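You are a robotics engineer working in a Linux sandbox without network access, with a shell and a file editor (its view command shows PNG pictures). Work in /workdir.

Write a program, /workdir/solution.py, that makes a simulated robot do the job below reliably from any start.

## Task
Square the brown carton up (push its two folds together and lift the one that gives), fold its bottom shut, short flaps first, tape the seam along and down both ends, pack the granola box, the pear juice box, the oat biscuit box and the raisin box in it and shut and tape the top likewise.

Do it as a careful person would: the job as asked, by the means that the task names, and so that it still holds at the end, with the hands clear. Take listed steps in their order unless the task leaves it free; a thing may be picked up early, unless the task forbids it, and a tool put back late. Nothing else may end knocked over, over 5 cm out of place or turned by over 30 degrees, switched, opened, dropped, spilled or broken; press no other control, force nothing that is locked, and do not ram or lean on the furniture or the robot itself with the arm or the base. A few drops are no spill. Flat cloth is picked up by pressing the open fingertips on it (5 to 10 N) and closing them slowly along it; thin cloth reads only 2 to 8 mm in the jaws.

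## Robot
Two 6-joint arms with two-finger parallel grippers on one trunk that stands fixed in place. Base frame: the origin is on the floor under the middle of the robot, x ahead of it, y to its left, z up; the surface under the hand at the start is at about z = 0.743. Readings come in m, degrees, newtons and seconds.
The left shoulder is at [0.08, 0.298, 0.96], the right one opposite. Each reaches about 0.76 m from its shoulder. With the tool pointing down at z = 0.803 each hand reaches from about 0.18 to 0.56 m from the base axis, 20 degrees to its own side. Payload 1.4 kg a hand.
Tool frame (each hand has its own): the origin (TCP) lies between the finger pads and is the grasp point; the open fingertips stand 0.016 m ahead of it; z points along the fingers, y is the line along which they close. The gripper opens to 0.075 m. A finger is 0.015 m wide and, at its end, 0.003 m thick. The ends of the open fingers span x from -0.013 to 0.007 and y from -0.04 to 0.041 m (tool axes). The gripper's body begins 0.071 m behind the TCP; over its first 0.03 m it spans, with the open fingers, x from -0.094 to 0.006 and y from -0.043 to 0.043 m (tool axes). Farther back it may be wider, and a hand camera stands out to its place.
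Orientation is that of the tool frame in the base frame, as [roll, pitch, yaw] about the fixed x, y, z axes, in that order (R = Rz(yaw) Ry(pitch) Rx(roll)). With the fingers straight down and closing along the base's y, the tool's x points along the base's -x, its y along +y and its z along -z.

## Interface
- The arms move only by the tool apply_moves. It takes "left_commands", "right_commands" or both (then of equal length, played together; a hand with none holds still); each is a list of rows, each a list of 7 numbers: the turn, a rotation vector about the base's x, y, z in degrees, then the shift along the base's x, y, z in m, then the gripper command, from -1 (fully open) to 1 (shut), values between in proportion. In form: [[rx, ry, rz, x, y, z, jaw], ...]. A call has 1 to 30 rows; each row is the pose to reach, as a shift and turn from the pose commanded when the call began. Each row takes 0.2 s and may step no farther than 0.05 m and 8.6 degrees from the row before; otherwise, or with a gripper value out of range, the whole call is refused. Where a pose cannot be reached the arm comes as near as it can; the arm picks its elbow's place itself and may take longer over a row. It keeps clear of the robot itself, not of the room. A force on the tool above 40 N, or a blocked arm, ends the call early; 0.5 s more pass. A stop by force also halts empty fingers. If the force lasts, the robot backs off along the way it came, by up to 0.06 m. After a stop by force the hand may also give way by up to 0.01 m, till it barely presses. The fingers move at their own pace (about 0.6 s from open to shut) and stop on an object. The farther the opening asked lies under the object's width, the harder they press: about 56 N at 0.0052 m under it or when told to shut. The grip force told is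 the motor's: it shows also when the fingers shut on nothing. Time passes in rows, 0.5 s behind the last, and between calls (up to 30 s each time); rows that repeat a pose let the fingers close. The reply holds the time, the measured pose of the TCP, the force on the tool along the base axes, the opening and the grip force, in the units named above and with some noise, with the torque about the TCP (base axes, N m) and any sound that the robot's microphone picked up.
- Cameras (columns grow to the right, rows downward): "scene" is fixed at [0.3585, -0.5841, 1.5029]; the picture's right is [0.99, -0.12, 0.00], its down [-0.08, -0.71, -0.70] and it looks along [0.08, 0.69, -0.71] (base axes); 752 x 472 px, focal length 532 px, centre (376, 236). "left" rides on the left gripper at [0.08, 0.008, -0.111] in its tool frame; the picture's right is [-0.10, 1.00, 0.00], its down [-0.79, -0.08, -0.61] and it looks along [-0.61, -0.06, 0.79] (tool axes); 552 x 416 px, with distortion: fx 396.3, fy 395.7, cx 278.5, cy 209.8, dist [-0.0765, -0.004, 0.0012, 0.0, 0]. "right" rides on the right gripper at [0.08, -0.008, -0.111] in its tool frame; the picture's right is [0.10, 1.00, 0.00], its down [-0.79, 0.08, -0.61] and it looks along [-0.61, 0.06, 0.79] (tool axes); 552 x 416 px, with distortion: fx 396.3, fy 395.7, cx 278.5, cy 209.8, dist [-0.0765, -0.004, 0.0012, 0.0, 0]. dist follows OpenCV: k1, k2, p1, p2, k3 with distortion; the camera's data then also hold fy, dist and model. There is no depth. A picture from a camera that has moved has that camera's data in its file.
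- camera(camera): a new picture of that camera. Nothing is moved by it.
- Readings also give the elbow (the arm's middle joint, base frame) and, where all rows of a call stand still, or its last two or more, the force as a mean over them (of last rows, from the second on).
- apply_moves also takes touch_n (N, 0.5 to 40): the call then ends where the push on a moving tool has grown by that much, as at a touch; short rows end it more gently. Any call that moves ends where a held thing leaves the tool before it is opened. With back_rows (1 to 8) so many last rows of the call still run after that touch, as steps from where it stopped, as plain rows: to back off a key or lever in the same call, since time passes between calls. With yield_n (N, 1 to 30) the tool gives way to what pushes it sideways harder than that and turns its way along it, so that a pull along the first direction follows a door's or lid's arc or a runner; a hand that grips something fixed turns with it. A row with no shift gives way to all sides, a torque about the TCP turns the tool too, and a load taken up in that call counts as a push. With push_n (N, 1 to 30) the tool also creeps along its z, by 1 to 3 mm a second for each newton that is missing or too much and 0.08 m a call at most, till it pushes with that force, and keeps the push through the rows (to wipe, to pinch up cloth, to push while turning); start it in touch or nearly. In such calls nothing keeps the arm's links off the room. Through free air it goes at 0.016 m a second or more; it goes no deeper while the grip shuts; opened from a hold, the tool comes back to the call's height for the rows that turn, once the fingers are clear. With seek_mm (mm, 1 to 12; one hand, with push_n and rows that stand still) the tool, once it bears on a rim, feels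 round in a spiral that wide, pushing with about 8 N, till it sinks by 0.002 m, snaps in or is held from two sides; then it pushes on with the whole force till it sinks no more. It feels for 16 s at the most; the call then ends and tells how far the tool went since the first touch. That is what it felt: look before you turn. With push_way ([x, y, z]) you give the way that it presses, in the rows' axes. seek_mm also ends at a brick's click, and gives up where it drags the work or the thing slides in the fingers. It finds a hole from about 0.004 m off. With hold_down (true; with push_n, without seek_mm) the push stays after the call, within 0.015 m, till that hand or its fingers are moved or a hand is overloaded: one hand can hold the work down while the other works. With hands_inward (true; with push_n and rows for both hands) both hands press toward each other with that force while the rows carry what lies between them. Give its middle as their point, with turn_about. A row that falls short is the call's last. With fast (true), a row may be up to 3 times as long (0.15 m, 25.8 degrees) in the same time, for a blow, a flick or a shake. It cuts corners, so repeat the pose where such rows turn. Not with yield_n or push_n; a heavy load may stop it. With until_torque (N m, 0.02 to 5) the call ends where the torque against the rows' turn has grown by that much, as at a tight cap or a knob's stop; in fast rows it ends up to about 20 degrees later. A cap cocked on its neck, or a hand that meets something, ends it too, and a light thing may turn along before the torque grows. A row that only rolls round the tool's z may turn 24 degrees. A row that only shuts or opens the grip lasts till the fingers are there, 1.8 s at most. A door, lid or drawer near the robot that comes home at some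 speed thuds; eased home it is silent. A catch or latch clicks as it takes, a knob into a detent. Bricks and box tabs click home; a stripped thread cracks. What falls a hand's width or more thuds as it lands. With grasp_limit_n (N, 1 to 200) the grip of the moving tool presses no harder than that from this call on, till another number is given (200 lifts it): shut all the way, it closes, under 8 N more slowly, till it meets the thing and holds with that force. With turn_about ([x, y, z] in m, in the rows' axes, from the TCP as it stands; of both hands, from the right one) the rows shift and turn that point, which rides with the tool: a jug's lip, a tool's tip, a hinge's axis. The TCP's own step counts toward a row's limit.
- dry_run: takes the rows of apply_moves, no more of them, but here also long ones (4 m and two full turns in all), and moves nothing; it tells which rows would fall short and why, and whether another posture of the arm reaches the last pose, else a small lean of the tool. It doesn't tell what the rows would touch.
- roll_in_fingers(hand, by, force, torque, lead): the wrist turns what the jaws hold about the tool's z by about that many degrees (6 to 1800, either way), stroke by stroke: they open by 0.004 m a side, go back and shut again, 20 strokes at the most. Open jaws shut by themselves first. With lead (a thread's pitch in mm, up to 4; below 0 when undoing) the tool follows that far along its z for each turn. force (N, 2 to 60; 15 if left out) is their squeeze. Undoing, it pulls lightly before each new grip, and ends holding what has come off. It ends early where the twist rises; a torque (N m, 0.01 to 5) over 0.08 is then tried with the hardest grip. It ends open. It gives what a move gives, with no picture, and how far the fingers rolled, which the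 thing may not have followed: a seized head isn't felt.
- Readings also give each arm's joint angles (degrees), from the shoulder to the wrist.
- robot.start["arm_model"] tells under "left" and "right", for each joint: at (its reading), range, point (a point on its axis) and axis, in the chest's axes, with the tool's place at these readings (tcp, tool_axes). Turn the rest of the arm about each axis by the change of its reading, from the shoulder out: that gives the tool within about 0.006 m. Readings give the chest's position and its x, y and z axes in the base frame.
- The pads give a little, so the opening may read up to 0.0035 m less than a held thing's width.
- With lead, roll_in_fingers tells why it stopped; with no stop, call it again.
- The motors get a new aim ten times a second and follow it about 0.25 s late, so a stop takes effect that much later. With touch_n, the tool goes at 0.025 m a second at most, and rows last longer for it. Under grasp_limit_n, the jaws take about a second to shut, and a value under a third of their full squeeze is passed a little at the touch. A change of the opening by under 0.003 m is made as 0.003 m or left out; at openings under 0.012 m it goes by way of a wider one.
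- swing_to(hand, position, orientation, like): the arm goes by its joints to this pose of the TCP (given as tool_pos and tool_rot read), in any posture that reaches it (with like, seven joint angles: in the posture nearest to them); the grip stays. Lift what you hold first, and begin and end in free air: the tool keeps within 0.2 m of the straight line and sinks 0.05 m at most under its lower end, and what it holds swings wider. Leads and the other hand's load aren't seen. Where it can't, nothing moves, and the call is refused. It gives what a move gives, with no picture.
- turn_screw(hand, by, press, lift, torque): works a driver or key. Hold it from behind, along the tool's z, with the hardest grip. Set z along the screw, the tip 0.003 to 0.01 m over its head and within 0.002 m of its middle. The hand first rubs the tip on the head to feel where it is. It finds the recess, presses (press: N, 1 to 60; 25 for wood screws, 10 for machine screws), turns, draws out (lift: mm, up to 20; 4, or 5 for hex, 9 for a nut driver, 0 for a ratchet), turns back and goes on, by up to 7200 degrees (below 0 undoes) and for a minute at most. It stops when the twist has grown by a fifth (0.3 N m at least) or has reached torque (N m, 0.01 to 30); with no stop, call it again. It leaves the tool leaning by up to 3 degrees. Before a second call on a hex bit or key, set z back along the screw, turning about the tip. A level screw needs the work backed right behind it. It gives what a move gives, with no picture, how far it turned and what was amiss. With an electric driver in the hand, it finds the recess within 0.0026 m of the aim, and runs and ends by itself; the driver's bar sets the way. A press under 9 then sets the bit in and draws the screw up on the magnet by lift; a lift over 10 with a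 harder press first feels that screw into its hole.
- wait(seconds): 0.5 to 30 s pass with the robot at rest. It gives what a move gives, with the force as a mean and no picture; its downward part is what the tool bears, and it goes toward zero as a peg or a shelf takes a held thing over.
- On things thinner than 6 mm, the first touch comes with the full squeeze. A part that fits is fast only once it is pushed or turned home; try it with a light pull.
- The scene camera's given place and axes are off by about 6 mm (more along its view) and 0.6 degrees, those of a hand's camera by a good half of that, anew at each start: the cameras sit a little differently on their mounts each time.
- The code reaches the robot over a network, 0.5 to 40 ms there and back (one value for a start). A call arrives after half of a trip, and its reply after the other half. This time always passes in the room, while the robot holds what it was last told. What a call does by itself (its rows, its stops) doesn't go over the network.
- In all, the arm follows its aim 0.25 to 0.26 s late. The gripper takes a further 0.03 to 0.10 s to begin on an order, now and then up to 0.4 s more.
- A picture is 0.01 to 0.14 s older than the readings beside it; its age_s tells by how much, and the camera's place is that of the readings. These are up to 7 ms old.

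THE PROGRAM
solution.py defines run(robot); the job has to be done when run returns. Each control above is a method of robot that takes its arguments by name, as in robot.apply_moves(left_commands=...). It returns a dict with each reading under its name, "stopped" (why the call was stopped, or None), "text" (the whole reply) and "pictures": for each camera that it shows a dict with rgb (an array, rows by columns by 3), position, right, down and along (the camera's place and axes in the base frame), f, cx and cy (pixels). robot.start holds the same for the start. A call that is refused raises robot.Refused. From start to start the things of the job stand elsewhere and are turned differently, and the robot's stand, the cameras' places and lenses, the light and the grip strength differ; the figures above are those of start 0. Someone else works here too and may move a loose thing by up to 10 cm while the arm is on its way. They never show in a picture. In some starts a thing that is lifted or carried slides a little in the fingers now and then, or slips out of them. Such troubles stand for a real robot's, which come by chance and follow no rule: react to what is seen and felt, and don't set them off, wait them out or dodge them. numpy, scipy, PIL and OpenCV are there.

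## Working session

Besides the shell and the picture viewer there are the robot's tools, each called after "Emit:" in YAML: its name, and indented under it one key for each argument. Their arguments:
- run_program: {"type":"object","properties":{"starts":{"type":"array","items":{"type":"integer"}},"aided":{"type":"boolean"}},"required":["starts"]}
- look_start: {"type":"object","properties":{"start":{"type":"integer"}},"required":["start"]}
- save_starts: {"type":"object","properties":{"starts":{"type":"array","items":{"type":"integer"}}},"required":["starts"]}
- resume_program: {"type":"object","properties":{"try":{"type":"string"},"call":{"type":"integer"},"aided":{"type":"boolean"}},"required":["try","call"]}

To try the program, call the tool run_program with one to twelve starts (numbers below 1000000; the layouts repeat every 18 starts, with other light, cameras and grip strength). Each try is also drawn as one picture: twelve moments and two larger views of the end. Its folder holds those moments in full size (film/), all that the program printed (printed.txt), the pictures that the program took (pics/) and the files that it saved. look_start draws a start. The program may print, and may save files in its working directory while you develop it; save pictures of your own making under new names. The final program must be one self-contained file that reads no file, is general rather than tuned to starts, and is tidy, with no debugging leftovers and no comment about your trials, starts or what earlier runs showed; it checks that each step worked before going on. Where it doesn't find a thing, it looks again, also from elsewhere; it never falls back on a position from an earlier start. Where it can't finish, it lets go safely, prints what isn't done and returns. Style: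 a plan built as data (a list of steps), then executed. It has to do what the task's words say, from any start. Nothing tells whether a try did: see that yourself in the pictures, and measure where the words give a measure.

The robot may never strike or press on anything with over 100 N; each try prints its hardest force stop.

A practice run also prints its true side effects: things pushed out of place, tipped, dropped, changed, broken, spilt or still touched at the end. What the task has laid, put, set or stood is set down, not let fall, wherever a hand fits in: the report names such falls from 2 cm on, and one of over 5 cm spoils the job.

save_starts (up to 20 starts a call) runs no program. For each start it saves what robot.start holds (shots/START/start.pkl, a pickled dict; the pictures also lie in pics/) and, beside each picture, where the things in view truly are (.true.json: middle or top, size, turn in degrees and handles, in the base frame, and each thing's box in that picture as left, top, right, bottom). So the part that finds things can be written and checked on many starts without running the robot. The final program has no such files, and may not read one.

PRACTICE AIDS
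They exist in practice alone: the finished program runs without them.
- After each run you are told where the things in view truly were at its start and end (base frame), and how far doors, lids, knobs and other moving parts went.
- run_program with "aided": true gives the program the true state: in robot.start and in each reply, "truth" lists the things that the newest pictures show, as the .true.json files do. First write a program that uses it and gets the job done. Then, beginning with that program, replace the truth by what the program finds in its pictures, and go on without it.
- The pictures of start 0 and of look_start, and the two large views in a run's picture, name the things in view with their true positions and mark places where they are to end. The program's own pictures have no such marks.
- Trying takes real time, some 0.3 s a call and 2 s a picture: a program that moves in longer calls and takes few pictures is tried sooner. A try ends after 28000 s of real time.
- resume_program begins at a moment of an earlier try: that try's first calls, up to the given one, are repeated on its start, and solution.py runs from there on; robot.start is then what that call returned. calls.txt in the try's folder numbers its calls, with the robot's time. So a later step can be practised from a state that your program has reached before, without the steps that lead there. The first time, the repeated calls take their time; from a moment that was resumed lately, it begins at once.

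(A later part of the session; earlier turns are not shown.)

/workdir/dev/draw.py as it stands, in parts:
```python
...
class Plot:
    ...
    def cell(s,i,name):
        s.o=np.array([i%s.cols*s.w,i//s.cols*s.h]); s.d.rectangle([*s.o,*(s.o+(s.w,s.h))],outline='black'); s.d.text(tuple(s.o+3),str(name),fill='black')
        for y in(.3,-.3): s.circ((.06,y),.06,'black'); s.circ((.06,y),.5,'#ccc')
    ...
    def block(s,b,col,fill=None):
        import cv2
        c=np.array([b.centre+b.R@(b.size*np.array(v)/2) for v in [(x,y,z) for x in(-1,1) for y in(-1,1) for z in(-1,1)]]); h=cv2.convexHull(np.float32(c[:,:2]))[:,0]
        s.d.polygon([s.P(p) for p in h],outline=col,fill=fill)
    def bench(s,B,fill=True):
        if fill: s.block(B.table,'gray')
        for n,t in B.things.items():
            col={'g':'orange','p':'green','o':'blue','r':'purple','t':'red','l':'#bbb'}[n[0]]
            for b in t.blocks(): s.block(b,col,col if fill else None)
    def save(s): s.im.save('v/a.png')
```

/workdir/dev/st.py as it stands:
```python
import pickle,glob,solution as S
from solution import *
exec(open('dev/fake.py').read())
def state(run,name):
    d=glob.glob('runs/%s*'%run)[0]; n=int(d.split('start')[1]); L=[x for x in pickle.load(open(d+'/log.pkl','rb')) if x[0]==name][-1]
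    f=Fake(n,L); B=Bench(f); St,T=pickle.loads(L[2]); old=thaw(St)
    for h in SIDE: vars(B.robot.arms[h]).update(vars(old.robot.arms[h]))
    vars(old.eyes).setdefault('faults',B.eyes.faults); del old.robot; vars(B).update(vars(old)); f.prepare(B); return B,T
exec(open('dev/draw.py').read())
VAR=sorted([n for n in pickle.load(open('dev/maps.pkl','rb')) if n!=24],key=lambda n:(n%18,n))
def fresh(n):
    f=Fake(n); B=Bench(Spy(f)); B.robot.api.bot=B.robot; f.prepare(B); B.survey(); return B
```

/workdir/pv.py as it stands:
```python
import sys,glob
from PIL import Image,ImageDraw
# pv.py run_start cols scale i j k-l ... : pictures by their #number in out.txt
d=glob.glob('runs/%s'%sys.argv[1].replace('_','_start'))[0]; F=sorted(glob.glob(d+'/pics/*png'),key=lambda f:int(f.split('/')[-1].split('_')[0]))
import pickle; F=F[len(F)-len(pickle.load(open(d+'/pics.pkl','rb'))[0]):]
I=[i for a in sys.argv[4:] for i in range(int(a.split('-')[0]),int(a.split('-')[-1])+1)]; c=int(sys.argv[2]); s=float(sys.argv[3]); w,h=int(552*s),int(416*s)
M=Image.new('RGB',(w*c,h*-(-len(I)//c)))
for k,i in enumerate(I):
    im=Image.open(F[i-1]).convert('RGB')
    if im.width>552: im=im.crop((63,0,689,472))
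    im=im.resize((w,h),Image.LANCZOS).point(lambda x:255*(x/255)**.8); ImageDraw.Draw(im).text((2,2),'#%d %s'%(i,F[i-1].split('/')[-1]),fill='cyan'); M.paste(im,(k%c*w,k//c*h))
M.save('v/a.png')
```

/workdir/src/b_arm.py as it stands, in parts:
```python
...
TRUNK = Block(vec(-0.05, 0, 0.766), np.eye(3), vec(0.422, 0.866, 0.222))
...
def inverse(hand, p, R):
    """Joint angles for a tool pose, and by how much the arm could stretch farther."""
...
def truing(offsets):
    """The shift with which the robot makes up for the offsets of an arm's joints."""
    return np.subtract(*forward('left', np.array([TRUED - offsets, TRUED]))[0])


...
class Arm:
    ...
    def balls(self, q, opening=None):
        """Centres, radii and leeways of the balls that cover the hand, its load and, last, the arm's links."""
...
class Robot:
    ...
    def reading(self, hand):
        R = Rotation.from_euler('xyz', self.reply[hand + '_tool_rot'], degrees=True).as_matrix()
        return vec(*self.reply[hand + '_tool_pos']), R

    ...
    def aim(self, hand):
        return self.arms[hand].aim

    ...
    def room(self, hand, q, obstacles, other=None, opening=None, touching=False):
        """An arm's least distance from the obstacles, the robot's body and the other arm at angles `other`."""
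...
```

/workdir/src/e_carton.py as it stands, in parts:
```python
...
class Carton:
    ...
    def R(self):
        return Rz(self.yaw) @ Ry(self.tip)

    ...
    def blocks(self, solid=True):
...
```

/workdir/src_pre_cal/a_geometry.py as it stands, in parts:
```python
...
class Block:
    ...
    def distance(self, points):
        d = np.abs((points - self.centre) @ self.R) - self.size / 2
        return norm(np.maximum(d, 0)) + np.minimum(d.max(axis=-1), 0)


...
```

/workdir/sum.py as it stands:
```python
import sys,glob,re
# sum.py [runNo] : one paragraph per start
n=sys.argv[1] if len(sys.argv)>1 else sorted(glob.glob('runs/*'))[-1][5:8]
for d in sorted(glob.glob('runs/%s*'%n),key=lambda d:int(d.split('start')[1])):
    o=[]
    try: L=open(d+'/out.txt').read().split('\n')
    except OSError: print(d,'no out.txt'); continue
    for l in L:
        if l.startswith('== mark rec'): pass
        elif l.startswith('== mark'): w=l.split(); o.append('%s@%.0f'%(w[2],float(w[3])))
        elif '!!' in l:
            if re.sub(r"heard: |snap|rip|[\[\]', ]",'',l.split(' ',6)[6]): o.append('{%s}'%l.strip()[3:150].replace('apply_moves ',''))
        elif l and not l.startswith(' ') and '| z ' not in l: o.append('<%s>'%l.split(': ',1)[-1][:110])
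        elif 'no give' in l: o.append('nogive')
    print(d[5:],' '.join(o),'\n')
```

Emit:
run_program:
  starts: [7,25,10,13,15,11]
  aided: true

```text
start 7: the program ran to its end; ended at 596 s after 373 calls; force stops 0; side effects: bp carton is still touched; picture: runs/098_start7/film.png
truly, at the start (base frame, m): brown carton middle [0.422, 0.107, 0.733], turned -27.0 degrees; granola box middle [0.271, 0.372, 0.749], turned -155.0 degrees; brown carton inside top [0.402, 0.067, 0.82], turned -27.0 degrees; pear juice box middle [0.173, 0.437, 0.749], turned 97.0 degrees; oat biscuit box middle [0.397, 0.466, 0.746], turned 75.0 degrees; raisin box middle [0.477, 0.576, 0.743], turned -147.0 degrees; brown carton left bottom flap middle [0.35, 0.043, 0.74], turned to 0.0 degrees (shut 90.0, open 0.0); brown carton front bottom flap middle [0.38, 0.023, 0.733], turned to 0.0 degrees (shut 90.0, open 0.0); brown carton left wall middle [0.391, 0.123, 0.74], turned to 2.0 degrees (shut 90.0, open 0.0); brown carton left top flap middle [0.431, 0.203, 0.74], turned to 0.0 degrees (shut 90.0, open 0.0); brown carton front top flap middle [0.464, 0.191, 0.733], turned to 0.0 degrees (shut 90.0, open 0.0); brown carton back bottom flap middle [0.532, -0.053, 0.743], turned to 0.0 degrees (shut 90.0, open 0.0); brown carton back wall middle [0.574, 0.031, 0.743], turned to 178.0 degrees (shut 90.0, open 0.0); brown carton back top flap middle [0.616, 0.115, 0.743], turned to 0.0 degrees (shut 90.0, open 0.0)
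truly, at the end (base frame, m): brown carton middle [0.263, -0.122, 0.82], turned -43.0 degrees; granola box middle [0.271, 0.372, 0.749], turned -155.0 degrees; pear juice box middle [0.173, 0.437, 0.749], turned 97.0 degrees; oat biscuit box middle [0.397, 0.466, 0.746], turned 75.0 degrees; raisin box middle [0.477, 0.576, 0.743], turned -147.0 degrees; brown carton front bottom flap middle [0.261, -0.115, 0.904], turned to 50.4 degrees (shut 90.0, open 0.0); brown carton back bottom flap middle [0.327, -0.039, 0.942], turned to 50.2 degrees (shut 90.0, open 0.0); brown carton right bottom flap middle [0.36, -0.124, 0.902], turned to 87.3 degrees (shut 90.0, open 0.0); brown carton left bottom flap middle [0.245, -0.018, 0.89], turned to 87.3 degrees (shut 90.0, open 0.0); brown carton right wall middle [0.406, -0.143, 0.86], turned to 89.9 degrees (shut 90.0, open 0.0); brown carton left wall middle [0.227, 0.022, 0.841], turned to 89.9 degrees (shut 90.0, open 0.0); brown carton back wall middle [0.37, 0.0, 0.881], turned to 90.1 degrees (shut 90.0, open 0.0); brown carton left top flap middle [0.253, 0.041, 0.757], turned to -1.5 degrees (shut 90.0, open 0.0); brown carton front top flap middle [0.29, -0.102, 0.732], turned to 0.2 degrees (shut 90.0, open 0.0); brown carton right top flap middle [0.432, -0.125, 0.775], turned to 0.3 degrees (shut 90.0, open 0.0); brown carton back top flap middle [0.397, 0.02, 0.793], turned to 0.8 degrees (shut 90.0, open 0.0)
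truly, parts that move: brown carton left bottom flap turns from 90 (shut) to 0 (open) degrees: 0 at the start, 0 to 107.5 on the way, 87.3 at the end; brown carton front bottom flap turns from 90 (shut) to 0 (open) degrees: 0 at the start, 0 to 90.3 on the way, 50.4 at the end; brown carton left wall turns from 90 (shut) to 0 (open) degrees: 2 at the start, 2 to 135 on the way, 89.9 at the end; brown carton left top flap turns from 90 (shut) to 0 (open) degrees: 0 at the start, -7.8 to 0 on the way, -1.5 at the end; brown carton front top flap turns from 90 (shut) to 0 (open) degrees: 0 at the start, -7.2 to 6.4 on the way, 0.2 at the end; brown carton back bottom flap turns from 90 (shut) to 0 (open) degrees: 0 at the start, -9.1 to 90.3 on the way, 50.2 at the end; brown carton back wall turns from 90 (shut) to 0 (open) degrees: 178 at the start, 45 to 178 on the way, 90.1 at the end; brown carton back top flap turns from 90 (shut) to 0 (open) degrees: 0 at the start, -0.4 to 3.1 on the way, 0.8 at the end

start 25: the program ran to its end; ended at 230 s after 119 calls; force stops 0; side effects: none; picture: runs/098_start25/film.png
truly, at the start (base frame, m): brown carton middle [0.374, -0.223, 0.741], turned -72.0 degrees; granola box middle [0.455, 0.072, 0.757], turned 160.0 degrees; brown carton inside top [0.332, -0.237, 0.828], turned -72.0 degrees; pear juice box middle [0.431, 0.187, 0.757], turned 52.0 degrees; oat biscuit box middle [0.611, 0.049, 0.754], turned 30.0 degrees; raisin box middle [0.744, 0.069, 0.751], turned 168.0 degrees; brown carton left bottom flap middle [0.278, -0.218, 0.748], turned to 0.0 degrees (shut 90.0, open 0.0); brown carton left wall middle [0.363, -0.189, 0.748], turned to 2.0 degrees (shut 90.0, open 0.0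); brown carton front bottom flap middle [0.285, -0.252, 0.741], turned to 0.0 degrees (shut 90.0, open 0.0); brown carton left top flap middle [0.448, -0.161, 0.748], turned to 0.0 degrees (shut 90.0, open 0.0); brown carton front top flap middle [0.463, -0.193, 0.741], turned to 0.0 degrees (shut 90.0, open 0.0); brown carton back bottom flap middle [0.339, -0.413, 0.751], turned to 0.0 degrees (shut 90.0, open 0.0); brown carton back wall middle [0.428, -0.384, 0.751], turned to 178.0 degrees (shut 90.0, open 0.0); brown carton back top flap middle [0.517, -0.354, 0.751], turned to 0.0 degrees (shut 90.0, open 0.0)
truly, at the end (base frame, m): brown carton middle [0.374, -0.223, 0.741], turned -72.0 degrees; granola box middle [0.397, 0.31, 0.757], turned -178.0 degrees; brown carton inside top [0.332, -0.237, 0.828], turned -72.0 degrees; pear juice box middle [0.425, 0.21, 0.757], turned -14.0 degrees; oat biscuit box middle [0.548, 0.269, 0.754], turned -3.0 degrees; raisin box middle [0.744, 0.069, 0.751], turned 168.0 degrees; brown carton front bottom flap middle [0.285, -0.252, 0.741], turned to 0.0 degrees (shut 90.0, open 0.0); brown carton left bottom flap middle [0.278, -0.218, 0.748], turned to 0.0 degrees (shut 90.0, open 0.0); brown carton back bottom flap middle [0.339, -0.413, 0.751], turned to 0.0 degrees (shut 90.0, open 0.0); brown carton left wall middle [0.363, -0.189, 0.748], turned to 2.0 degrees (shut 90.0, open 0.0); brown carton back wall middle [0.428, -0.384, 0.751], turned to 178.0 degrees (shut 90.0, open 0.0); brown carton left top flap middle [0.448, -0.161, 0.748], turned to 0.0 degrees (shut 90.0, open 0.0); brown carton front top flap middle [0.463, -0.193, 0.741], turned to 0.0 degrees (shut 90.0, open 0.0); brown carton back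 top flap middle [0.517, -0.354, 0.751], turned to 0.0 degrees (shut 90.0, open 0.0); red tape gun middle [0.428, -0.602, 0.768], turned 9.0 degrees
truly, parts that move: brown carton left bottom flap turns from 90 (shut) to 0 (open) degrees: 0 at the start, 0 to 0 on the way, 0 at the end; brown carton left wall turns from 90 (shut) to 0 (open) degrees: 2 at the start, 2 to 2 on the way, 2 at the end; brown carton front bottom flap turns from 90 (shut) to 0 (open) degrees: 0 at the start, 0 to 0 on the way, 0 at the end; brown carton left top flap turns from 90 (shut) to 0 (open) degrees: 0 at the start, 0 to 0 on the way, 0 at the end; brown carton front top flap turns from 90 (shut) to 0 (open) degrees: 0 at the start, 0 to 0 on the way, 0 at the end; brown carton back bottom flap turns from 90 (shut) to 0 (open) degrees: 0 at the start, 0 to 0 on the way, 0 at the end; brown carton back wall turns from 90 (shut) to 0 (open) degrees: 178 at the start, 178 to 178 on the way, 178 at the end; brown carton back top flap turns from 90 (shut) to 0 (open) degrees: 0 at the start, 0 to 0 on the way, 0 at the end

start 10: the program ran to its end; ended at 1204 s after 831 calls; force stops 0; side effects: none; picture: runs/098_start10/film.png
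truly, at the start (base frame, m): brown carton middle [0.364, -0.276, 0.737], turned -94.0 degrees; granola box middle [0.351, -0.088, 0.753], turned 98.0 degrees; brown carton inside top [0.32, -0.273, 0.823], turned -94.0 degrees; pear juice box middle [0.283, 0.075, 0.753], turned -99.0 degrees; oat biscuit box middle [0.392, 0.126, 0.75], turned 177.0 degrees; raisin box middle [0.532, 0.096, 0.747], turned -110.0 degrees; brown carton left wall middle [0.367, -0.241, 0.743], turned to 2.0 degrees (shut 90.0, open 0.0); brown carton left bottom flap middle [0.277, -0.235, 0.743], turned to 0.0 degrees (shut 90.0, open 0.0); brown carton front bottom flap middle [0.271, -0.27, 0.737], turned to 0.0 degrees (shut 90.0, open 0.0); brown carton left top flap middle [0.456, -0.246, 0.743], turned to 0.0 degrees (shut 90.0, open 0.0); brown carton back wall middle [0.354, -0.445, 0.746], turned to 178.0 degrees (shut 90.0, open 0.0); brown carton front top flap middle [0.458, -0.282, 0.737], turned to 0.0 degrees (shut 90.0, open 0.0); brown carton back bottom flap middle [0.26, -0.439, 0.746], turned to 0.0 degrees (shut 90.0, open 0.0); brown carton right wall middle [0.352, -0.481, 0.74], turned to 2.0 degrees (shut 90.0, open 0.0); brown carton right bottom flap middle [0.262, -0.475, 0.74], turned to -0.0 degrees (shut 90.0, open 0.0); brown carton back top flap middle [0.447, -0.451, 0.746], turned to 0.0 degrees (shut 90.0, open 0.0)
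truly, at the end (base frame, m): brown carton middle [0.49, -0.092, 0.787], turned -45.0 degrees; brown carton back wall middle [0.368, -0.215, 0.787], turned to 90.1 degrees (shut 90.0, open 0.0); brown carton back top flap middle [0.398, -0.185, 0.838], turned to 90.2 degrees (shut 90.0, open 0.0); red tape gun middle [0.357, -0.721, 0.764], turned 7.0 degrees
truly, parts that move: brown carton left wall turns from 90 (shut) to 0 (open) degrees: 2 at the start, 2 to 135 on the way, 89.9 at the end; brown carton left bottom flap turns from 90 (shut) to 0 (open) degrees: 0 at the start, -0.3 to 106.3 on the way, 89.7 at the end; brown carton front bottom flap turns from 90 (shut) to 0 (open) degrees: 0 at the start, 0 to 90.3 on the way, 90 at the end; brown carton left top flap turns from 90 (shut) to 0 (open) degrees: 0 at the start, -0.1 to 105.8 on the way, 89.9 at the end; brown carton back wall turns from 90 (shut) to 0 (open) degrees: 178 at the start, 45 to 178 on the way, 90.1 at the end; brown carton front top flap turns from 90 (shut) to 0 (open) degrees: 0 at the start, -7.9 to 90.3 on the way, 90 at the end; brown carton back bottom flap turns from 90 (shut) to 0 (open) degrees: 0 at the start, -9 to 90.3 on the way, 90 at the end; brown carton right wall turns from 90 (shut) to 0 (open) degrees: 2 at the start, 2 to 135 on the way, 89.9 at the end

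start 13: the program ran to its end; ended at 1225 s after 813 calls; force stops 0; side effects: none; picture: runs/098_start13/film.png
truly, at the start (base frame, m): granola box middle [0.317, 0.078, 0.748], turned 130.0 degrees; brown carton inside top [0.448, -0.156, 0.819], turned -110.0 degrees; pear juice box middle [0.561, 0.255, 0.748], turned -98.0 degrees; oat biscuit box middle [0.454, 0.033, 0.745], turned -169.0 degrees; raisin box middle [0.366, 0.197, 0.742], turned 85.0 degrees; brown carton back bottom flap middle [0.344, -0.299, 0.742], turned to 0.0 degrees (shut 90.0, open 0.0); brown carton front bottom flap middle [0.402, -0.139, 0.732], turned to 0.0 degrees (shut 90.0, open 0.0); brown carton left bottom flap middle [0.417, -0.107, 0.739], turned to 0.0 degrees (shut 90.0, open 0.0); brown carton right bottom flap middle [0.336, -0.334, 0.735], turned to -0.0 degrees (shut 90.0, open 0.0); brown carton back wall middle [0.433, -0.331, 0.742], turned to 178.0 degrees (shut 90.0, open 0.0); brown carton left wall middle [0.502, -0.138, 0.739], turned to 2.0 degrees (shut 90.0, open 0.0); brown carton right wall middle [0.421, -0.364, 0.735], turned to 2.0 degrees (shut 90.0, open 0.0); brown carton back top flap middle [0.521, -0.362, 0.742], turned to 0.0 degrees (shut 90.0, open 0.0); brown carton front top flap middle [0.578, -0.202, 0.732], turned to 0.0 degrees (shut 90.0, open 0.0); brown carton left top flap middle [0.586, -0.168, 0.739], turned to 0.0 degrees (shut 90.0, open 0.0); brown carton right top flap middle [0.506, -0.394, 0.735], turned to -0.0 degrees (shut 90.0, open 0.0)
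truly, at the end (base frame, m): brown carton middle [0.515, -0.095, 0.783], turned -44.0 degrees; brown carton back wall middle [0.395, -0.22, 0.783], turned to 90.2 degrees (shut 90.0, open 0.0); brown carton back top flap middle [0.425, -0.189, 0.833], turned to 90.2 degrees (shut 90.0, open 0.0)
truly, parts that move: brown carton back bottom flap turns from 90 (shut) to 0 (open) degrees: 0 at the start, -9.1 to 90.3 on the way, 90 at the end; brown carton front bottom flap turns from 90 (shut) to 0 (open) degrees: 0 at the start, -2.7 to 90.3 on the way, 90 at the end; brown carton left bottom flap turns from 90 (shut) to 0 (open) degrees: 0 at the start, -0.1 to 107.2 on the way, 89.7 at the end; brown carton right bottom flap turns from 90 (shut) to 0 (open) degrees: -0 at the start, -0.1 to 106.9 on the way, 89.7 at the end; brown carton back wall turns from 90 (shut) to 0 (open) degrees: 178 at the start, 45 to 178 on the way, 90.2 at the end; brown carton left wall turns from 90 (shut) to 0 (open) degrees: 2 at the start, 2 to 135 on the way, 89.8 at the end; brown carton right wall turns from 90 (shut) to 0 (open) degrees: 2 at the start, 2 to 89.9 on the way, 89.8 at the end; brown carton back top flap turns from 90 (shut) to 0 (open) degrees: 0 at the start, -1.8 to 90.3 on the way, 90.2 at the end

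start 15: the program ran to its end; ended at 1007 s after 647 calls; force stops 0; side effects: none; picture: runs/098_start15/film.png
truly, at the start (base frame, m): brown carton middle [0.414, -0.29, 0.748], turned -107.0 degrees; granola box middle [0.372, 0.104, 0.764], turned -128.0 degrees; brown carton inside top [0.372, -0.277, 0.835], turned -107.0 degrees; pear juice box middle [0.508, 0.049, 0.764], turned -3.0 degrees; oat biscuit box middle [0.449, -0.043, 0.761], turned 84.0 degrees; raisin box middle [0.619, 0.014, 0.758], turned -147.0 degrees; brown carton left bottom flap middle [0.339, -0.23, 0.755], turned to 0.0 degrees (shut 90.0, open 0.0); brown carton front bottom flap middle [0.325, -0.262, 0.748], turned to 0.0 degrees (shut 90.0, open 0.0); brown carton left wall middle [0.425, -0.256, 0.755], turned to 2.0 degrees (shut 90.0, open 0.0); brown carton back bottom flap middle [0.275, -0.425, 0.758], turned to 0.0 degrees (shut 90.0, open 0.0); brown carton left top flap middle [0.511, -0.283, 0.755], turned to 0.0 degrees (shut 90.0, open 0.0); brown carton back wall middle [0.364, -0.452, 0.758], turned to 178.0 degrees (shut 90.0, open 0.0); brown carton front top flap middle [0.504, -0.318, 0.748], turned to 0.0 degrees (shut 90.0, open 0.0); brown carton back top flap middle [0.454, -0.48, 0.758], turned to 0.0 degrees (shut 90.0, open 0.0)
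truly, at the end (base frame, m): brown carton middle [0.468, -0.081, 0.798], turned -128.0 degrees; granola box middle [0.398, -0.097, 0.771], turned 48.0 degrees; brown carton inside top [0.4, -0.027, 0.754], turned -128.0 degrees; pear juice box middle [0.338, -0.047, 0.771], turned -127.0 degrees; oat biscuit box middle [0.632, 0.026, 0.761], turned 89.0 degrees; raisin box middle [0.458, -0.005, 0.765], turned -129.0 degrees; brown carton right top flap middle [0.324, -0.123, 0.888], turned to -0.0 degrees (shut 90.0, open 0.0); brown carton back top flap middle [0.331, 0.026, 0.892], turned to -0.2 degrees (shut 90.0, open 0.0); brown carton right wall middle [0.324, -0.123, 0.798], turned to 89.8 degrees (shut 90.0, open 0.0); brown carton front top flap middle [0.468, -0.081, 0.892], turned to 0.6 degrees (shut 90.0, open 0.0); brown carton back wall middle [0.332, 0.026, 0.798], turned to 90.2 degrees (shut 90.0, open 0.0); brown carton left top flap middle [0.475, 0.068, 0.888], turned to 1.2 degrees (shut 90.0, open 0.0); brown carton right bottom flap middle [0.351, -0.089, 0.752], turned to 89.8 degrees (shut 90.0, open 0.0); brown carton left wall middle [0.475, 0.068, 0.798], turned to 89.8 degrees (shut 90.0, open 0.0); brown carton back bottom flap middle [0.365, 0.0, 0.748], turned to 90.1 degrees (shut 90.0, open 0.0); brown carton front bottom flap middle [0.434, -0.054, 0.748], turned to 90.1 degrees (shut 90.0, open 0.0)
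truly, parts that move: brown carton left bottom flap turns from 90 (shut) to 0 (open) degrees: 0 at the start, 0 to 105.4 on the way, 89.8 at the end; brown carton front bottom flap turns from 90 (shut) to 0 (open) degrees: 0 at the start, -0.6 to 90.3 on the way, 90.1 at the end; brown carton left wall turns from 90 (shut) to 0 (open) degrees: 2 at the start, 2 to 135 on the way, 89.8 at the end; brown carton back bottom flap turns from 90 (shut) to 0 (open) degrees: 0 at the start, -9 to 90.3 on the way, 90.1 at the end; brown carton left top flap turns from 90 (shut) to 0 (open) degrees: 0 at the start, 0 to 1.2 on the way, 1.2 at the end; brown carton back wall turns from 90 (shut) to 0 (open) degrees: 178 at the start, 45 to 178 on the way, 90.2 at the end; brown carton front top flap turns from 90 (shut) to 0 (open) degrees: 0 at the start, -8.9 to 7.9 on the way, 0.6 at the end; brown carton back top flap turns from 90 (shut) to 0 (open) degrees: 0 at the start, -0.3 to 8.6 on the way, -0.2 at the end

start 11: the program ran to its end; ended at 445 s after 279 calls; force stops 0; side effects: none; picture: runs/098_start11/film.png
truly, at the start (base frame, m): brown carton middle [0.353, -0.126, 0.75], turned -149.0 degrees; granola box middle [0.69, 0.018, 0.767], turned 14.0 degrees; brown carton inside top [0.33, -0.088, 0.837], turned -149.0 degrees; pear juice box middle [0.363, 0.12, 0.767], turned -122.0 degrees; oat biscuit box middle [0.633, -0.071, 0.764], turned -38.0 degrees; raisin box middle [0.49, 0.172, 0.761], turned -73.0 degrees; brown carton left wall middle [0.383, -0.108, 0.757], turned to 2.0 degrees (shut 90.0, open 0.0); brown carton front bottom flap middle [0.304, -0.046, 0.75], turned to 0.0 degrees (shut 90.0, open 0.0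); brown carton left bottom flap middle [0.336, -0.031, 0.757], turned to 0.0 degrees (shut 90.0, open 0.0); brown carton back wall middle [0.208, -0.215, 0.76], turned to 178.0 degrees (shut 90.0, open 0.0); brown carton front top flap middle [0.402, -0.206, 0.75], turned to 0.0 degrees (shut 90.0, open 0.0); brown carton left top flap middle [0.43, -0.185, 0.757], turned to 0.0 degrees (shut 90.0, open 0.0); brown carton back bottom flap middle [0.159, -0.135, 0.76], turned to 0.0 degrees (shut 90.0, open 0.0); brown carton back top flap middle [0.257, -0.295, 0.76], turned to 0.0 degrees (shut 90.0, open 0.0); leaflet middle [0.538, -0.353, 0.881], turned -135.0 degrees
truly, at the end (base frame, m): brown carton middle [0.369, -0.031, 0.75], turned -142.0 degrees; granola box middle [0.668, 0.117, 0.767], turned 12.0 degrees; brown carton inside top [0.342, 0.004, 0.837], turned -142.0 degrees; pear juice box middle [0.594, 0.19, 0.767], turned -162.0 degrees; oat biscuit box middle [0.549, 0.29, 0.764], turned -1.0 degrees; raisin box middle [0.422, 0.254, 0.761], turned 53.0 degrees; brown carton back wall middle [0.236, -0.136, 0.76], turned to 178.0 degrees (shut 90.0, open 0.0); brown carton back top flap middle [0.294, -0.21, 0.76], turned to 0.5 degrees (shut 90.0, open 0.0); brown carton back bottom flap middle [0.178, -0.062, 0.76], turned to -0.2 degrees (shut 90.0, open 0.0); brown carton front bottom flap middle [0.311, 0.043, 0.75], turned to 0.1 degrees (shut 90.0, open 0.0); brown carton left bottom flap middle [0.341, 0.061, 0.757], turned to 0.3 degrees (shut 90.0, open 0.0); brown carton front top flap middle [0.427, -0.105, 0.751], turned to 0.2 degrees (shut 90.0, open 0.0); brown carton left wall middle [0.397, -0.009, 0.757], turned to 2.0 degrees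 (shut 90.0, open 0.0); brown carton left top flap middle [0.453, -0.08, 0.757], turned to 0.0 degrees (shut 90.0, open 0.0); leaflet middle [0.538, -0.353, 0.881], turned -135.0 degrees
truly, parts that move: brown carton left wall turns from 90 (shut) to 0 (open) degrees: 2 at the start, 2 to 2 on the way, 2 at the end; brown carton front bottom flap turns from 90 (shut) to 0 (open) degrees: 0 at the start, 0 to 0.1 on the way, 0.1 at the end; brown carton left bottom flap turns from 90 (shut) to 0 (open) degrees: 0 at the start, 0 to 0.4 on the way, 0.3 at the end; brown carton back wall turns from 90 (shut) to 0 (open) degrees: 178 at the start, 178 to 178 on the way, 178 at the end; brown carton front top flap turns from 90 (shut) to 0 (open) degrees: 0 at the start, 0 to 0.2 on the way, 0.2 at the end; brown carton left top flap turns from 90 (shut) to 0 (open) degrees: 0 at the start, 0 to 0 on the way, 0 at the end; brown carton back bottom flap turns from 90 (shut) to 0 (open) degrees: 0 at the start, -0.4 to 0.8 on the way, -0.2 at the end; brown carton back top flap turns from 90 (shut) to 0 (open) degrees: 0 at the start, -0.1 to 0.8 on the way, 0.5 at the end
```

```bash
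cd /workdir; python3 sum.py 098
```

```text
098_start7 <not found: tape gun> fail1@20 survey@58 square@162 {181.2 ["left hand out of reach, approached as far as the arm can: row 1 (row 1: the arm can't take that pose from this posture; short b} stand@190 shorts@288 <there is no way to slide the carton> fail2@336 longs@431 <the carton does not look as expected> fail3@554 <the carton does not look as expected> fail4@579 <the carton does not look as expected> fail5@588 <the carton does not look as expected> <GAVE UP (Failed) at tape> end@596 

098_start10 survey@22 square@135 stand@160 shorts@235 longs@340 tape@458 flip@524 pack1@596 pack2@637 pack3@680 pack4@722 {801.7 ['stopped in row 3 (left hand): the held thing left the tool; the commanded pose is now the measured one']} {802.6 swing_to ['stopped (right hand): the held thing left the tool; the commanded pose is now the measured one']} shorts2@816 longs2@923 {947.2 ['heard: thud', 'stopped in row 11 (right hand): the held thing left the tool; the commanded pose is now the measured one']} <the arms have stopped: stopped in row 11 (right hand): the held thing left the tool; the commanded pose is now> fail1@949 tape2@1172 home@1200 clear@1204 end@1204 

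098_start11 survey@23 {248.5 ["left hand out of reach, approached as far as the arm can: row 24 (row 24: the arm would meet the robot's body; short by 0.009 m} {251.1 ["left hand out of reach, approached as far as the arm can: row 3 (row 3: the arm would meet the robot's body; short by 0.01 m an} {252.6 ["left hand out of reach, approached as far as the arm can: row 1 (row 1: the arm would meet the robot's body; short by 0.01 m an} {254.1 ["left hand out of reach, approached as far as the arm can: row 1 (row 1: the arm would meet the robot's body; short by 0.013 m a} {255.6 ["left hand out of reach, approached as far as the arm can: row 1 (row 1: the arm would meet the robot's body; short by 0.016 m a} {257.1 ["left hand out of reach, approached as far as the arm can: row 1 (row 1: the arm would meet the robot's body; short by 0.018 m a} {258.5 ["left hand out of reach, approached as far as the arm can: row 1 (row 1: the arm would meet the robot's body; short by 0.023 m a} {260.0 ["left hand out of reach, approached as far as the arm can: row 1 (row 1: the arm would meet the robot's body; short by 0.025 m a} {261.5 ["left hand out of reach, approached as far as the arm can: row 1 (row 1: the arm would meet the robot's body; short by 0.031 m a} {263.0 ["left hand out of reach, approached as far as the arm can: row 1 (row 1: the arm would meet the robot's body; short by 0.032 m a} {264.7 ["left hand out of reach, approached as far as the arm can: row 1 (row 1: the arm would meet the robot's body; short by 0.037 m a} <the arms have stopped: a pose is out of reach> fail1@266 {352.0 ["left hand out of reach, approached as far as the arm can: row 1 (row 1: the arm would meet the robot's body; short by 0.004 m a} {354.4 ["left hand out of reach, approached as far as the arm can: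 row 4 (row 4: the arm would meet the robot's body; short by 0.026 m a} {355.1 ["left hand out of reach, approached as far as the arm can: row 1 (row 1: the arm would meet the robot's body; short by 0.037 m a} <the arms have stopped: a pose is out of reach> fail2@356 {356.7 ["left hand out of reach, approached as far as the arm can: row 1 (row 1: the arm would meet the robot's body; short by 0.003 m a} {357.4 swing_to ["stopped (left hand): the arm was blocked (hand on the robot's body); the commanded pose is now the measured one"]} <there is no way to slide the carton> fail3@371 <there is no way to slide the carton> fail4@383 <there is no way to slide the carton> fail5@395 <there is no way to slide the carton> fail6@408 <there is no way to slide the carton> fail7@420 <there is no way to slide the carton> fail8@432 <GAVE UP (Failed) at square> end@445 

098_start13 survey@23 nogive nogive nogive <the carton does not give> fail1@154 {177.2 ["stopped in row 12 (left hand): the force on the tool changed by as much as was asked; the commanded pose now lies on the row's } <the arms have stopped: stopped in row 12 (left hand): the force on the tool changed by as much as was asked; t> fail2@179 nogive square@279 stand@304 shorts@398 longs@504 tape@623 flip@691 pack1@767 pack2@813 pack3@855 pack4@899 shorts2@994 longs2@1102 tape2@1220 home@1220 clear@1225 end@1225 

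098_start15 survey@20 <the raisin box has been moved> fail1@46 square@294 stand@319 shorts@395 longs@500 tape@624 flip@714 pack1@780 pack2@824 pack3@914 <no box can be grasped> fail2@914 <no box can be grasped> fail3@923 <no box can be grasped> fail4@935 <no box can be grasped> fail5@947 <no box can be grasped> fail6@959 <no box can be grasped> fail7@971 <no box can be grasped> fail8@983 <no box can be grasped> fail9@995 <GAVE UP (Failed) at pack4> end@1007 

098_start25 survey@21 <there is no way to slide the carton> fail1@90 <there is no way to slide the carton> fail2@132 <there is no way to slide the carton> fail3@146 <there is no way to slide the carton> fail4@160 <there is no way to slide the carton> fail5@174 <there is no way to slide the carton> fail6@188 <there is no way to slide the carton> fail7@202 <there is no way to slide the carton> fail8@216 <GAVE UP (Failed) at square> end@230 
```

```bash
cd /workdir; grep -v -E "locate|spot True" runs/098_start25/out.txt | head -24 | cut -c1-170; cat > /tmp/t1.py <<'E'
exec(open('dev/st.py').read())
P=Plot(4,cols=2,k=400)
for i,(run,m) in enumerate((('098_start25','fail2'),('098_start15','fail2'),('098_start11','fail3'),('098_start7','longs'))):
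    B,T=state(run,m); P.cell(i,run); P.bench(B); P.block(B.carton.blocks()[0],'brown')
P.save()
E
python3 /tmp/t1.py
```

```text
== mark survey 21.0 cpu 13
gran 1,1,-1 | pear 2,2,0 | oat  -0,1,1 | rais -0,1,-1 | tape 5,4,1 | z 0 [ 0.2  0.8  0.2  0.9  1.3 -2.2] [-0.1 -0.   0.4 -1.8  2.3 -1.1]
   peek#18 t=21 | err [-1.  1. -2.] -0 wall 2.0 
  > choose_station (0.40 -0.30 18) -> (0.36 -0.20 -10) spare 0.024 
  > pick_up oat biscuit box (0.61 0.05 31) off -0.015 dip 45
  > put_down (0.55 0.27 -4)
  > pick_up granola box (0.46 0.07 339) off 0.000 dip 90
  > put_down (0.40 0.31 2)
square the carton up: there is no way to slide the carton
== mark fail1 90.4 cpu 24
   see#29 t=102 [ 0.4   -0.302] yaw 18 skew -88 n0 f0 l0 r0 sup 0.77/98 | err [-1.  2. -2.] -0 wall 2.0 
== mark rec1 102.5 cpu 24
  > choose_station (0.40 -0.30 18) -> (0.45 -0.16 0) spare 0.032 
  > pick_up pear juice box (0.43 0.19 52) off 0.000 dip 90
  > put_down (0.42 0.21 -14)
square the carton up: there is no way to slide the carton
== mark fail2 131.8 cpu 32
   see#36 t=146 [ 0.401 -0.301] yaw 18 skew -88 n0 f0 l0 r0 sup 0.76/96 | err [-0.  2. -2.] -0 wall 2.0 
== mark rec2 146.3 cpu 33
  > choose_station (0.40 -0.30 18) -> (0.45 -0.16 0) spare 0.032 
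square the carton up: there is no way to slide the carton
== mark fail3 146.3 cpu 38
   see#39 t=160 [ 0.401 -0.301] yaw 18 skew -88 n0 f0 l0 r0 sup 0.76/97 | err [ 0.  2. -2.] -0 wall 2.0 
== mark rec3 160.2 cpu 39
```

View /workdir/v/a.png

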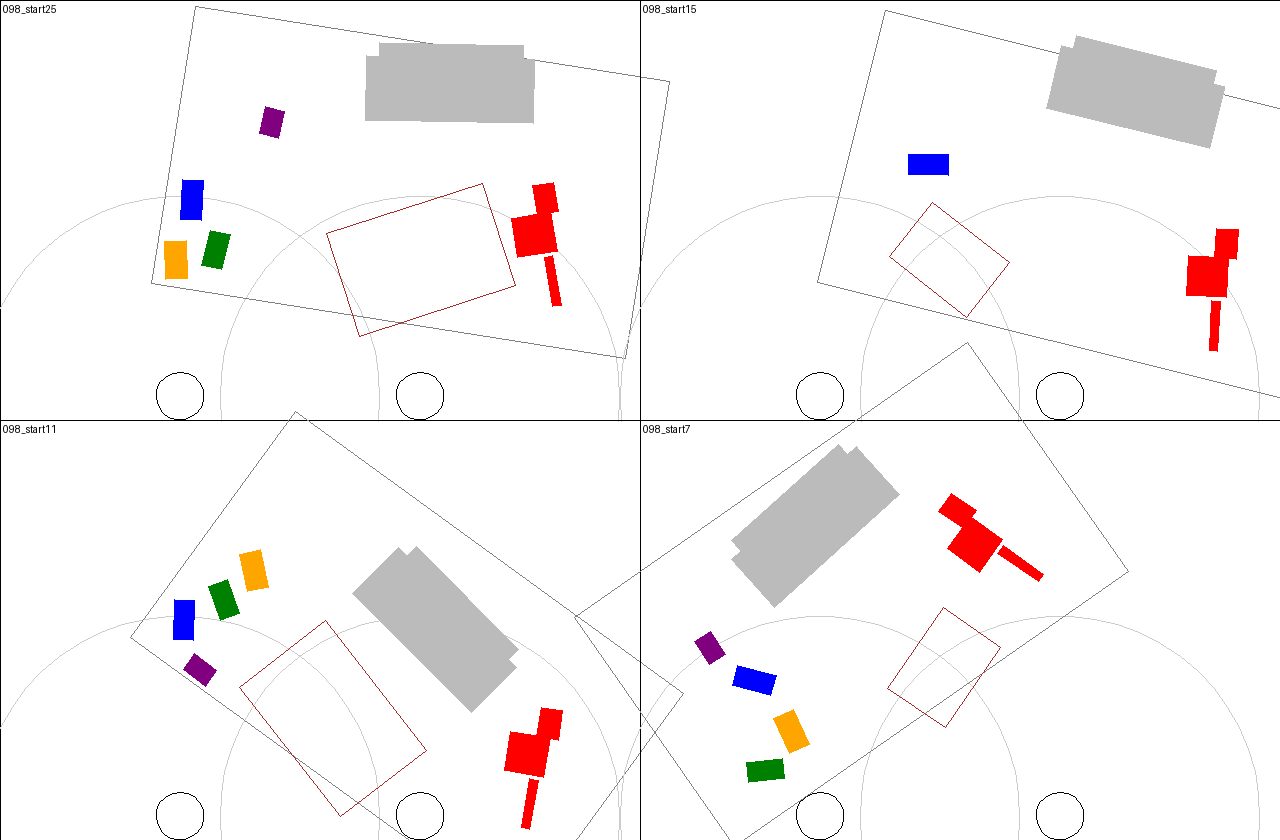

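```bash
cd /workdir && grep -E "^  >|mark" runs/098_start15/out.txt | head -62 | grep -v -E "pinch|plan_shift" | cut -c1-110; sed -n '/mark shorts /,/mark fail3/p' runs/098_start7/out.txt | grep -v -E "locate|spot True|peek|^ {6}" | cut -c1-150
```

```text
== mark survey 20.1 cpu 13
  > choose_station (0.39 -0.37 -17) -> (0.42 -0.24 0) spare 0.030 
  > pick_up raisin box (0.61 0.02 305) off 0.000 dip 50
== mark fail1 46.1 cpu 22
== mark rec1 54.3 cpu 22
  > choose_station (0.39 -0.37 -17) -> (0.42 -0.20 0) spare 0.030 
  > drag raisin box (0.62 0.02 394) -> (0.60 0.14 394) left z [ 0.45 -0.22 -0.87] nx -0.00
  > pick_up granola box (0.37 0.10 52) off 0.000 dip 90
  > put_down (0.40 0.23 -12)
  > pick_up pear juice box (0.51 0.05 -2) off 0.000 dip 70
  > put_down (0.52 0.21 -11)
  > drag oat biscuit box (0.45 -0.04 85) -> (0.64 0.03 85) left z [ 0.38 -0.33 -0.87] nx -0.17
== mark square 294.5 cpu 63
  > choose_station (0.42 -0.02 1) -> (0.42 -0.02 1) spare 0.030 
== mark stand 319.2 cpu 64
  > choose_station (0.42 -0.06 5) -> (0.42 -0.06 5) spare 0.012 
  > choose_station (0.43 -0.06 8) -> (0.43 -0.06 8) spare 0.018 
  > choose_station (0.43 -0.06 10) -> (0.43 -0.06 10) spare 0.020 
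== mark shorts 395.4 cpu 69
  > choose_station (0.43 -0.06 11) -> (0.43 -0.15 46) spare 0.017 
  > choose_station (0.43 -0.15 46) -> (0.43 -0.15 46) spare 0.020 
== mark longs 500.3 cpu 74
  > choose_station (0.42 -0.16 45) -> (0.42 -0.16 45) spare 0.017 
  > pick_up tape gun (0.33 -0.68 357) off -0.060 dip 80
  > put_down (0.33 -0.67 357)
== mark tape 623.9 cpu 79
  > choose_station (0.42 -0.16 48) -> (0.44 -0.04 0) spare 0.014 
  > choose_station (0.44 -0.03 3) -> (0.44 -0.03 3) spare 0.013 
  > pick_up granola box (0.40 0.23 -12) off 0.000 dip 90
  > put_down (0.40 0.25 -8)
== mark flip 714.0 cpu 82
  > choose_station (0.43 -0.03 5) -> (0.41 -0.03 -40) spare 0.015 
  > pick_up granola box (0.40 0.25 -8) off 0.015 dip 55
== mark pack1 779.7 cpu 87
  > choose_station (0.41 -0.03 -39) -> (0.41 -0.03 -39) spare 0.014 
  > pick_up pear juice box (0.52 0.21 -11) off 0.015 dip 55
== mark pack2 823.6 cpu 88
  > choose_station (0.40 -0.02 -38) -> (0.40 -0.02 -38) spare 0.016 
  > drag raisin box (0.60 0.14 392) -> (0.54 0.19 392) left z [ 0.4  -0.3  -0.87] nx -0.17
  > pick_up raisin box (0.54 0.18 395) off 0.015 dip 80
  > put_down (0.40 0.25 -8)
  > pick_up raisin box (0.40 0.25 -8) off -0.015 dip 80
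== mark pack3 913.5 cpu 92
  > choose_station (0.40 -0.02 -38) -> (0.40 -0.02 -38) spare 0.016 
== mark fail2 913.5 cpu 94
== mark rec2 923.3 cpu 96
  > choose_station (0.40 -0.02 -38) -> (0.40 -0.02 -38) spare 0.015 
== mark fail3 923.3 cpu 98
== mark rec3 935.3 cpu 100
  > choose_station (0.40 -0.02 -38) -> (0.40 -0.02 -38) spare 0.017 
== mark fail4 935.3 cpu 101
== mark rec4 947.1 cpu 104
  > choose_station (0.40 -0.02 -38) -> (0.40 -0.02 -38) spare 0.018 
== mark fail5 947.1 cpu 105
== mark shorts 288.1 cpu 36
  > choose_station (0.45 -0.02 -0) -> (0.41 0.01 61) spare 0.010 
  > choose_station (0.45 -0.02 -0) -> (0.41 0.01 61) spare 0.010 
  > plan_shift (0.45 -0.02 -0) -> (0.43 -0.00 61)
   see#84 t=336 [ 0.428 -0.008] yaw 57 skew -1 n27 f-0 l85 r83 sup 0.56/170 | err [1. 2. 2.] -0 wall 88.8 fb=26 lb=87 rb=82
fold the long bottom flaps: there is no way to slide the carton
== mark fail2 336.5 cpu 65
   see#87 t=343 [ 0.428 -0.008] yaw 57 skew -1 n27 f-1 l85 r83 sup 0.56/166 | err [1. 2. 2.] -0 wall 88.8 fb=26 lb=87 rb=82
== mark rec2 343.4 cpu 67
  > choose_station (0.43 -0.01 57) -> (0.43 -0.01 57) spare 0.011 
   see#101 t=373 [ 0.429 -0.008] yaw 57 skew -1 n51 f1 l86 r87 sup 0.56/160 | err [0. 3. 2.] -1 wall 88.5 fb=49 ft=2 lb=88 rb=86
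  > choose_station (0.43 -0.01 57) -> (0.43 -0.01 57) spare 0.024 
  > pinch_flap left at [ 87. -15. 123.] z [ 0.   -0.5  -0.87] x [ 0.    0.87 -0.5 ]
   see#106 t=397 [ 0.43  -0.008] yaw 56 skew -1 n50 f25 l86 r88 sup 0.53/142 | err [-0.  3.  2.] -0 wall 89.6 bb=24 fb=49 lb=87 rb=87
   see#124 t=431 [ 0.431 -0.01 ] yaw 56 skew -1 n53 f51 l91 r89 sup 0.57/140 | err [-0.  3.  2.] -0 wall 89.6 bb=50 fb=52 lb=88 rb=88
== mark longs 430.7 cpu 72
  > choose_station (0.43 -0.01 56) -> (0.43 -0.01 56) spare 0.007 
  > drag tape gun (0.73 -0.12 55) -> (0.66 -0.12 55) right z [ 0.61  0.19 -0.77] nx -0.06
   spot False tape 2,10,-5 | z 4
   spot False tape 14,17,-7 | z 4
  > drag tape gun (0.64 -0.13 70) -> (0.58 -0.17 70) right z [ 0.61  0.21 -0.77] nx -0.06
   spot False tape 2,3,-6 | z 4
   spot False tape 4,2,-12 | z 4
  > pick_up tape gun (0.58 -0.16 81) off -0.080 dip 56
  > put_down (0.60 -0.17 70)
  > pick_up tape gun (0.60 -0.17 70) off -0.060 dip 80
tape the bottom: the carton does not look as expected
== mark fail3 553.6 cpu 87
```

```bash
cd /workdir && sed -n '/off -0.060/,/mark fail3/p' runs/098_start7/out.txt | cut -c1-150;  python3 pv.py 098_7 4 0.6 124 127 128 131 132 150 151 152
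```

```text
  > pick_up tape gun (0.60 -0.17 70) off -0.060 dip 80
   locate tape gun 2 0.84 47
   spot True tape -0,5,-0 | z 4
   locate tape gun 2 0.75 41
   spot True tape 1,5,0 | z 4
   peek#153 t=554 | err [117.  48.  21.] 10 wall 92.1 bb=82 fb=50 lb=90 lt=-8 rb=89
tape the bottom: the carton does not look as expected
== mark fail3 553.6 cpu 87
```

View /workdir/v/a.png

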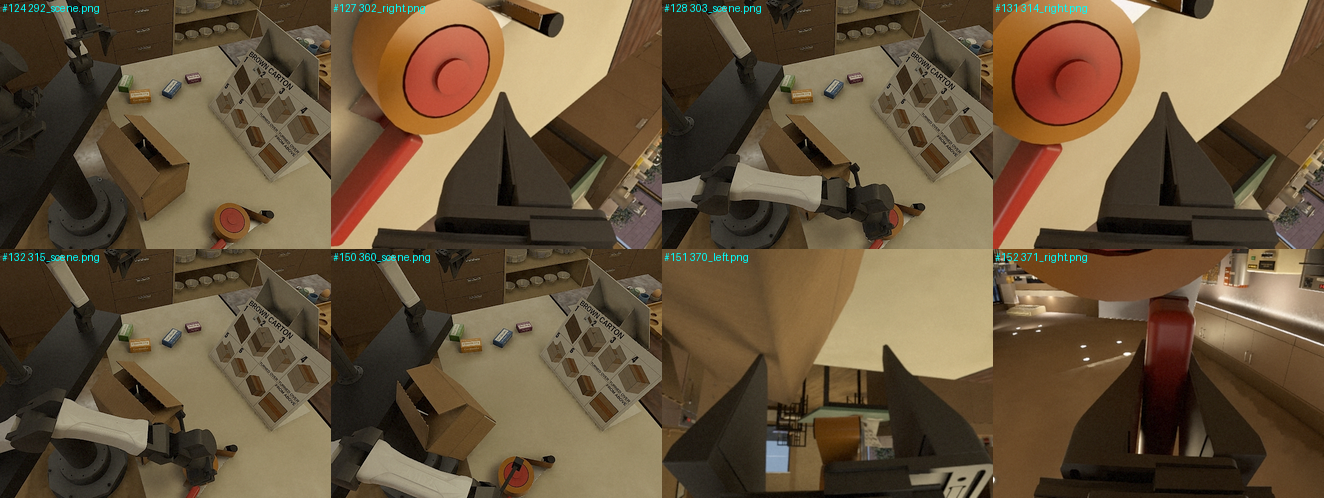

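```bash
cd /workdir && grep -E "plan_shift|choose|see#" runs/098_start11/out.txt | head -12 | cut -c1-120; cat > /tmp/t1.py <<'E'
exec(open('dev/st.py').read())
for m in ('fail1','fail2'):
    B,T=state('098_start11',m); r=B.robot; a=r.arms['left']
    c,rad,_=a.balls(a.q); d=TRUNK.distance(c)-rad
    qr=inverse('left',*r.reading('left'))[0]; c2=a.balls(qr)[0]; d2=TRUNK.distance(c2)-rad
    print(m,a.q.round(),a.aim.p.round(3),a.aim.R[:,2].round(2),a.aim.R[:,0].round(2),'room',r.room('left',a.q,[]).round(3),d.argmin(),d.min().round(3),c[d.argmin()].round(3),'read',d2.argmin(),d2.min().round(3),a.offsets.round(1),truing(a.offsets).round(3))
E
python3 /tmp/t1.py
```

```text
  > choose_station (0.28 -0.17 -59) -> (0.35 -0.06 -5) spare 0.016 
  > choose_station (0.28 -0.17 -59) -> (0.35 -0.06 -5) spare 0.016 
  > plan_shift (0.28 -0.17 -59) -> (0.35 -0.06 -5)
   see#69 t=277 [ 0.282 -0.171] yaw -59 skew -88 n0 f0 l0 r0 sup 0.63/69 | err [ 1. -0. -2.] -0 wall 2.0 
  > choose_station (0.28 -0.17 -59) -> (0.30 -0.08 -10) spare 0.006 
  > plan_shift (0.28 -0.17 -59) -> (0.30 -0.08 -59)
   see#76 t=333 [ 0.322 -0.075] yaw -69 skew -88 n0 f0 l0 r0 sup 0.68/84 | err [ 2.  1. -2.] 0 wall 2.0 
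  > plan_shift (0.32 -0.07 -69) -> (0.30 -0.08 -48)
   see#79 t=371 [ 0.303 -0.082] yaw -52 skew -88 n0 f0 l0 r0 sup 0.67/82 | err [ 1.  1. -2.] -0 wall 2.0 
  > choose_station (0.30 -0.08 -52) -> (0.30 -0.08 -10) spare 0.006 
   see#82 t=383 [ 0.304 -0.082] yaw -52 skew -88 n0 f0 l0 r0 sup 0.67/82 | err [ 2.  1. -2.] -0 wall 2.0 
  > choose_station (0.30 -0.08 -52) -> (0.30 -0.08 -10) spare 0.006 
fail1 [-56.  31. 111.  36.  35.  93.] [ 0.21  -0.032  0.792] [-0.47 -0.33 -0.82] [ 0.72  0.4  -0.57] room 0.008 9 0.013 [ 0.188 -0.014  0.902] read 9 0.009 [-0.   0.9  0.   1.6  0.6 -1.3] [0.01  0.003 0.003]
fail2 [-49.  28. 122.  32. -10. -98.] [0.254 0.054 0.766] [ 0.1   0.15 -0.98] [-0.65 -0.74 -0.18] room -0.007 11 -0.0 [ 0.188 -0.024  0.871] read 11 -0.021 [-0.   0.9  0.   1.6  0.6 -1.3] [0.01  0.003 0.003]
```

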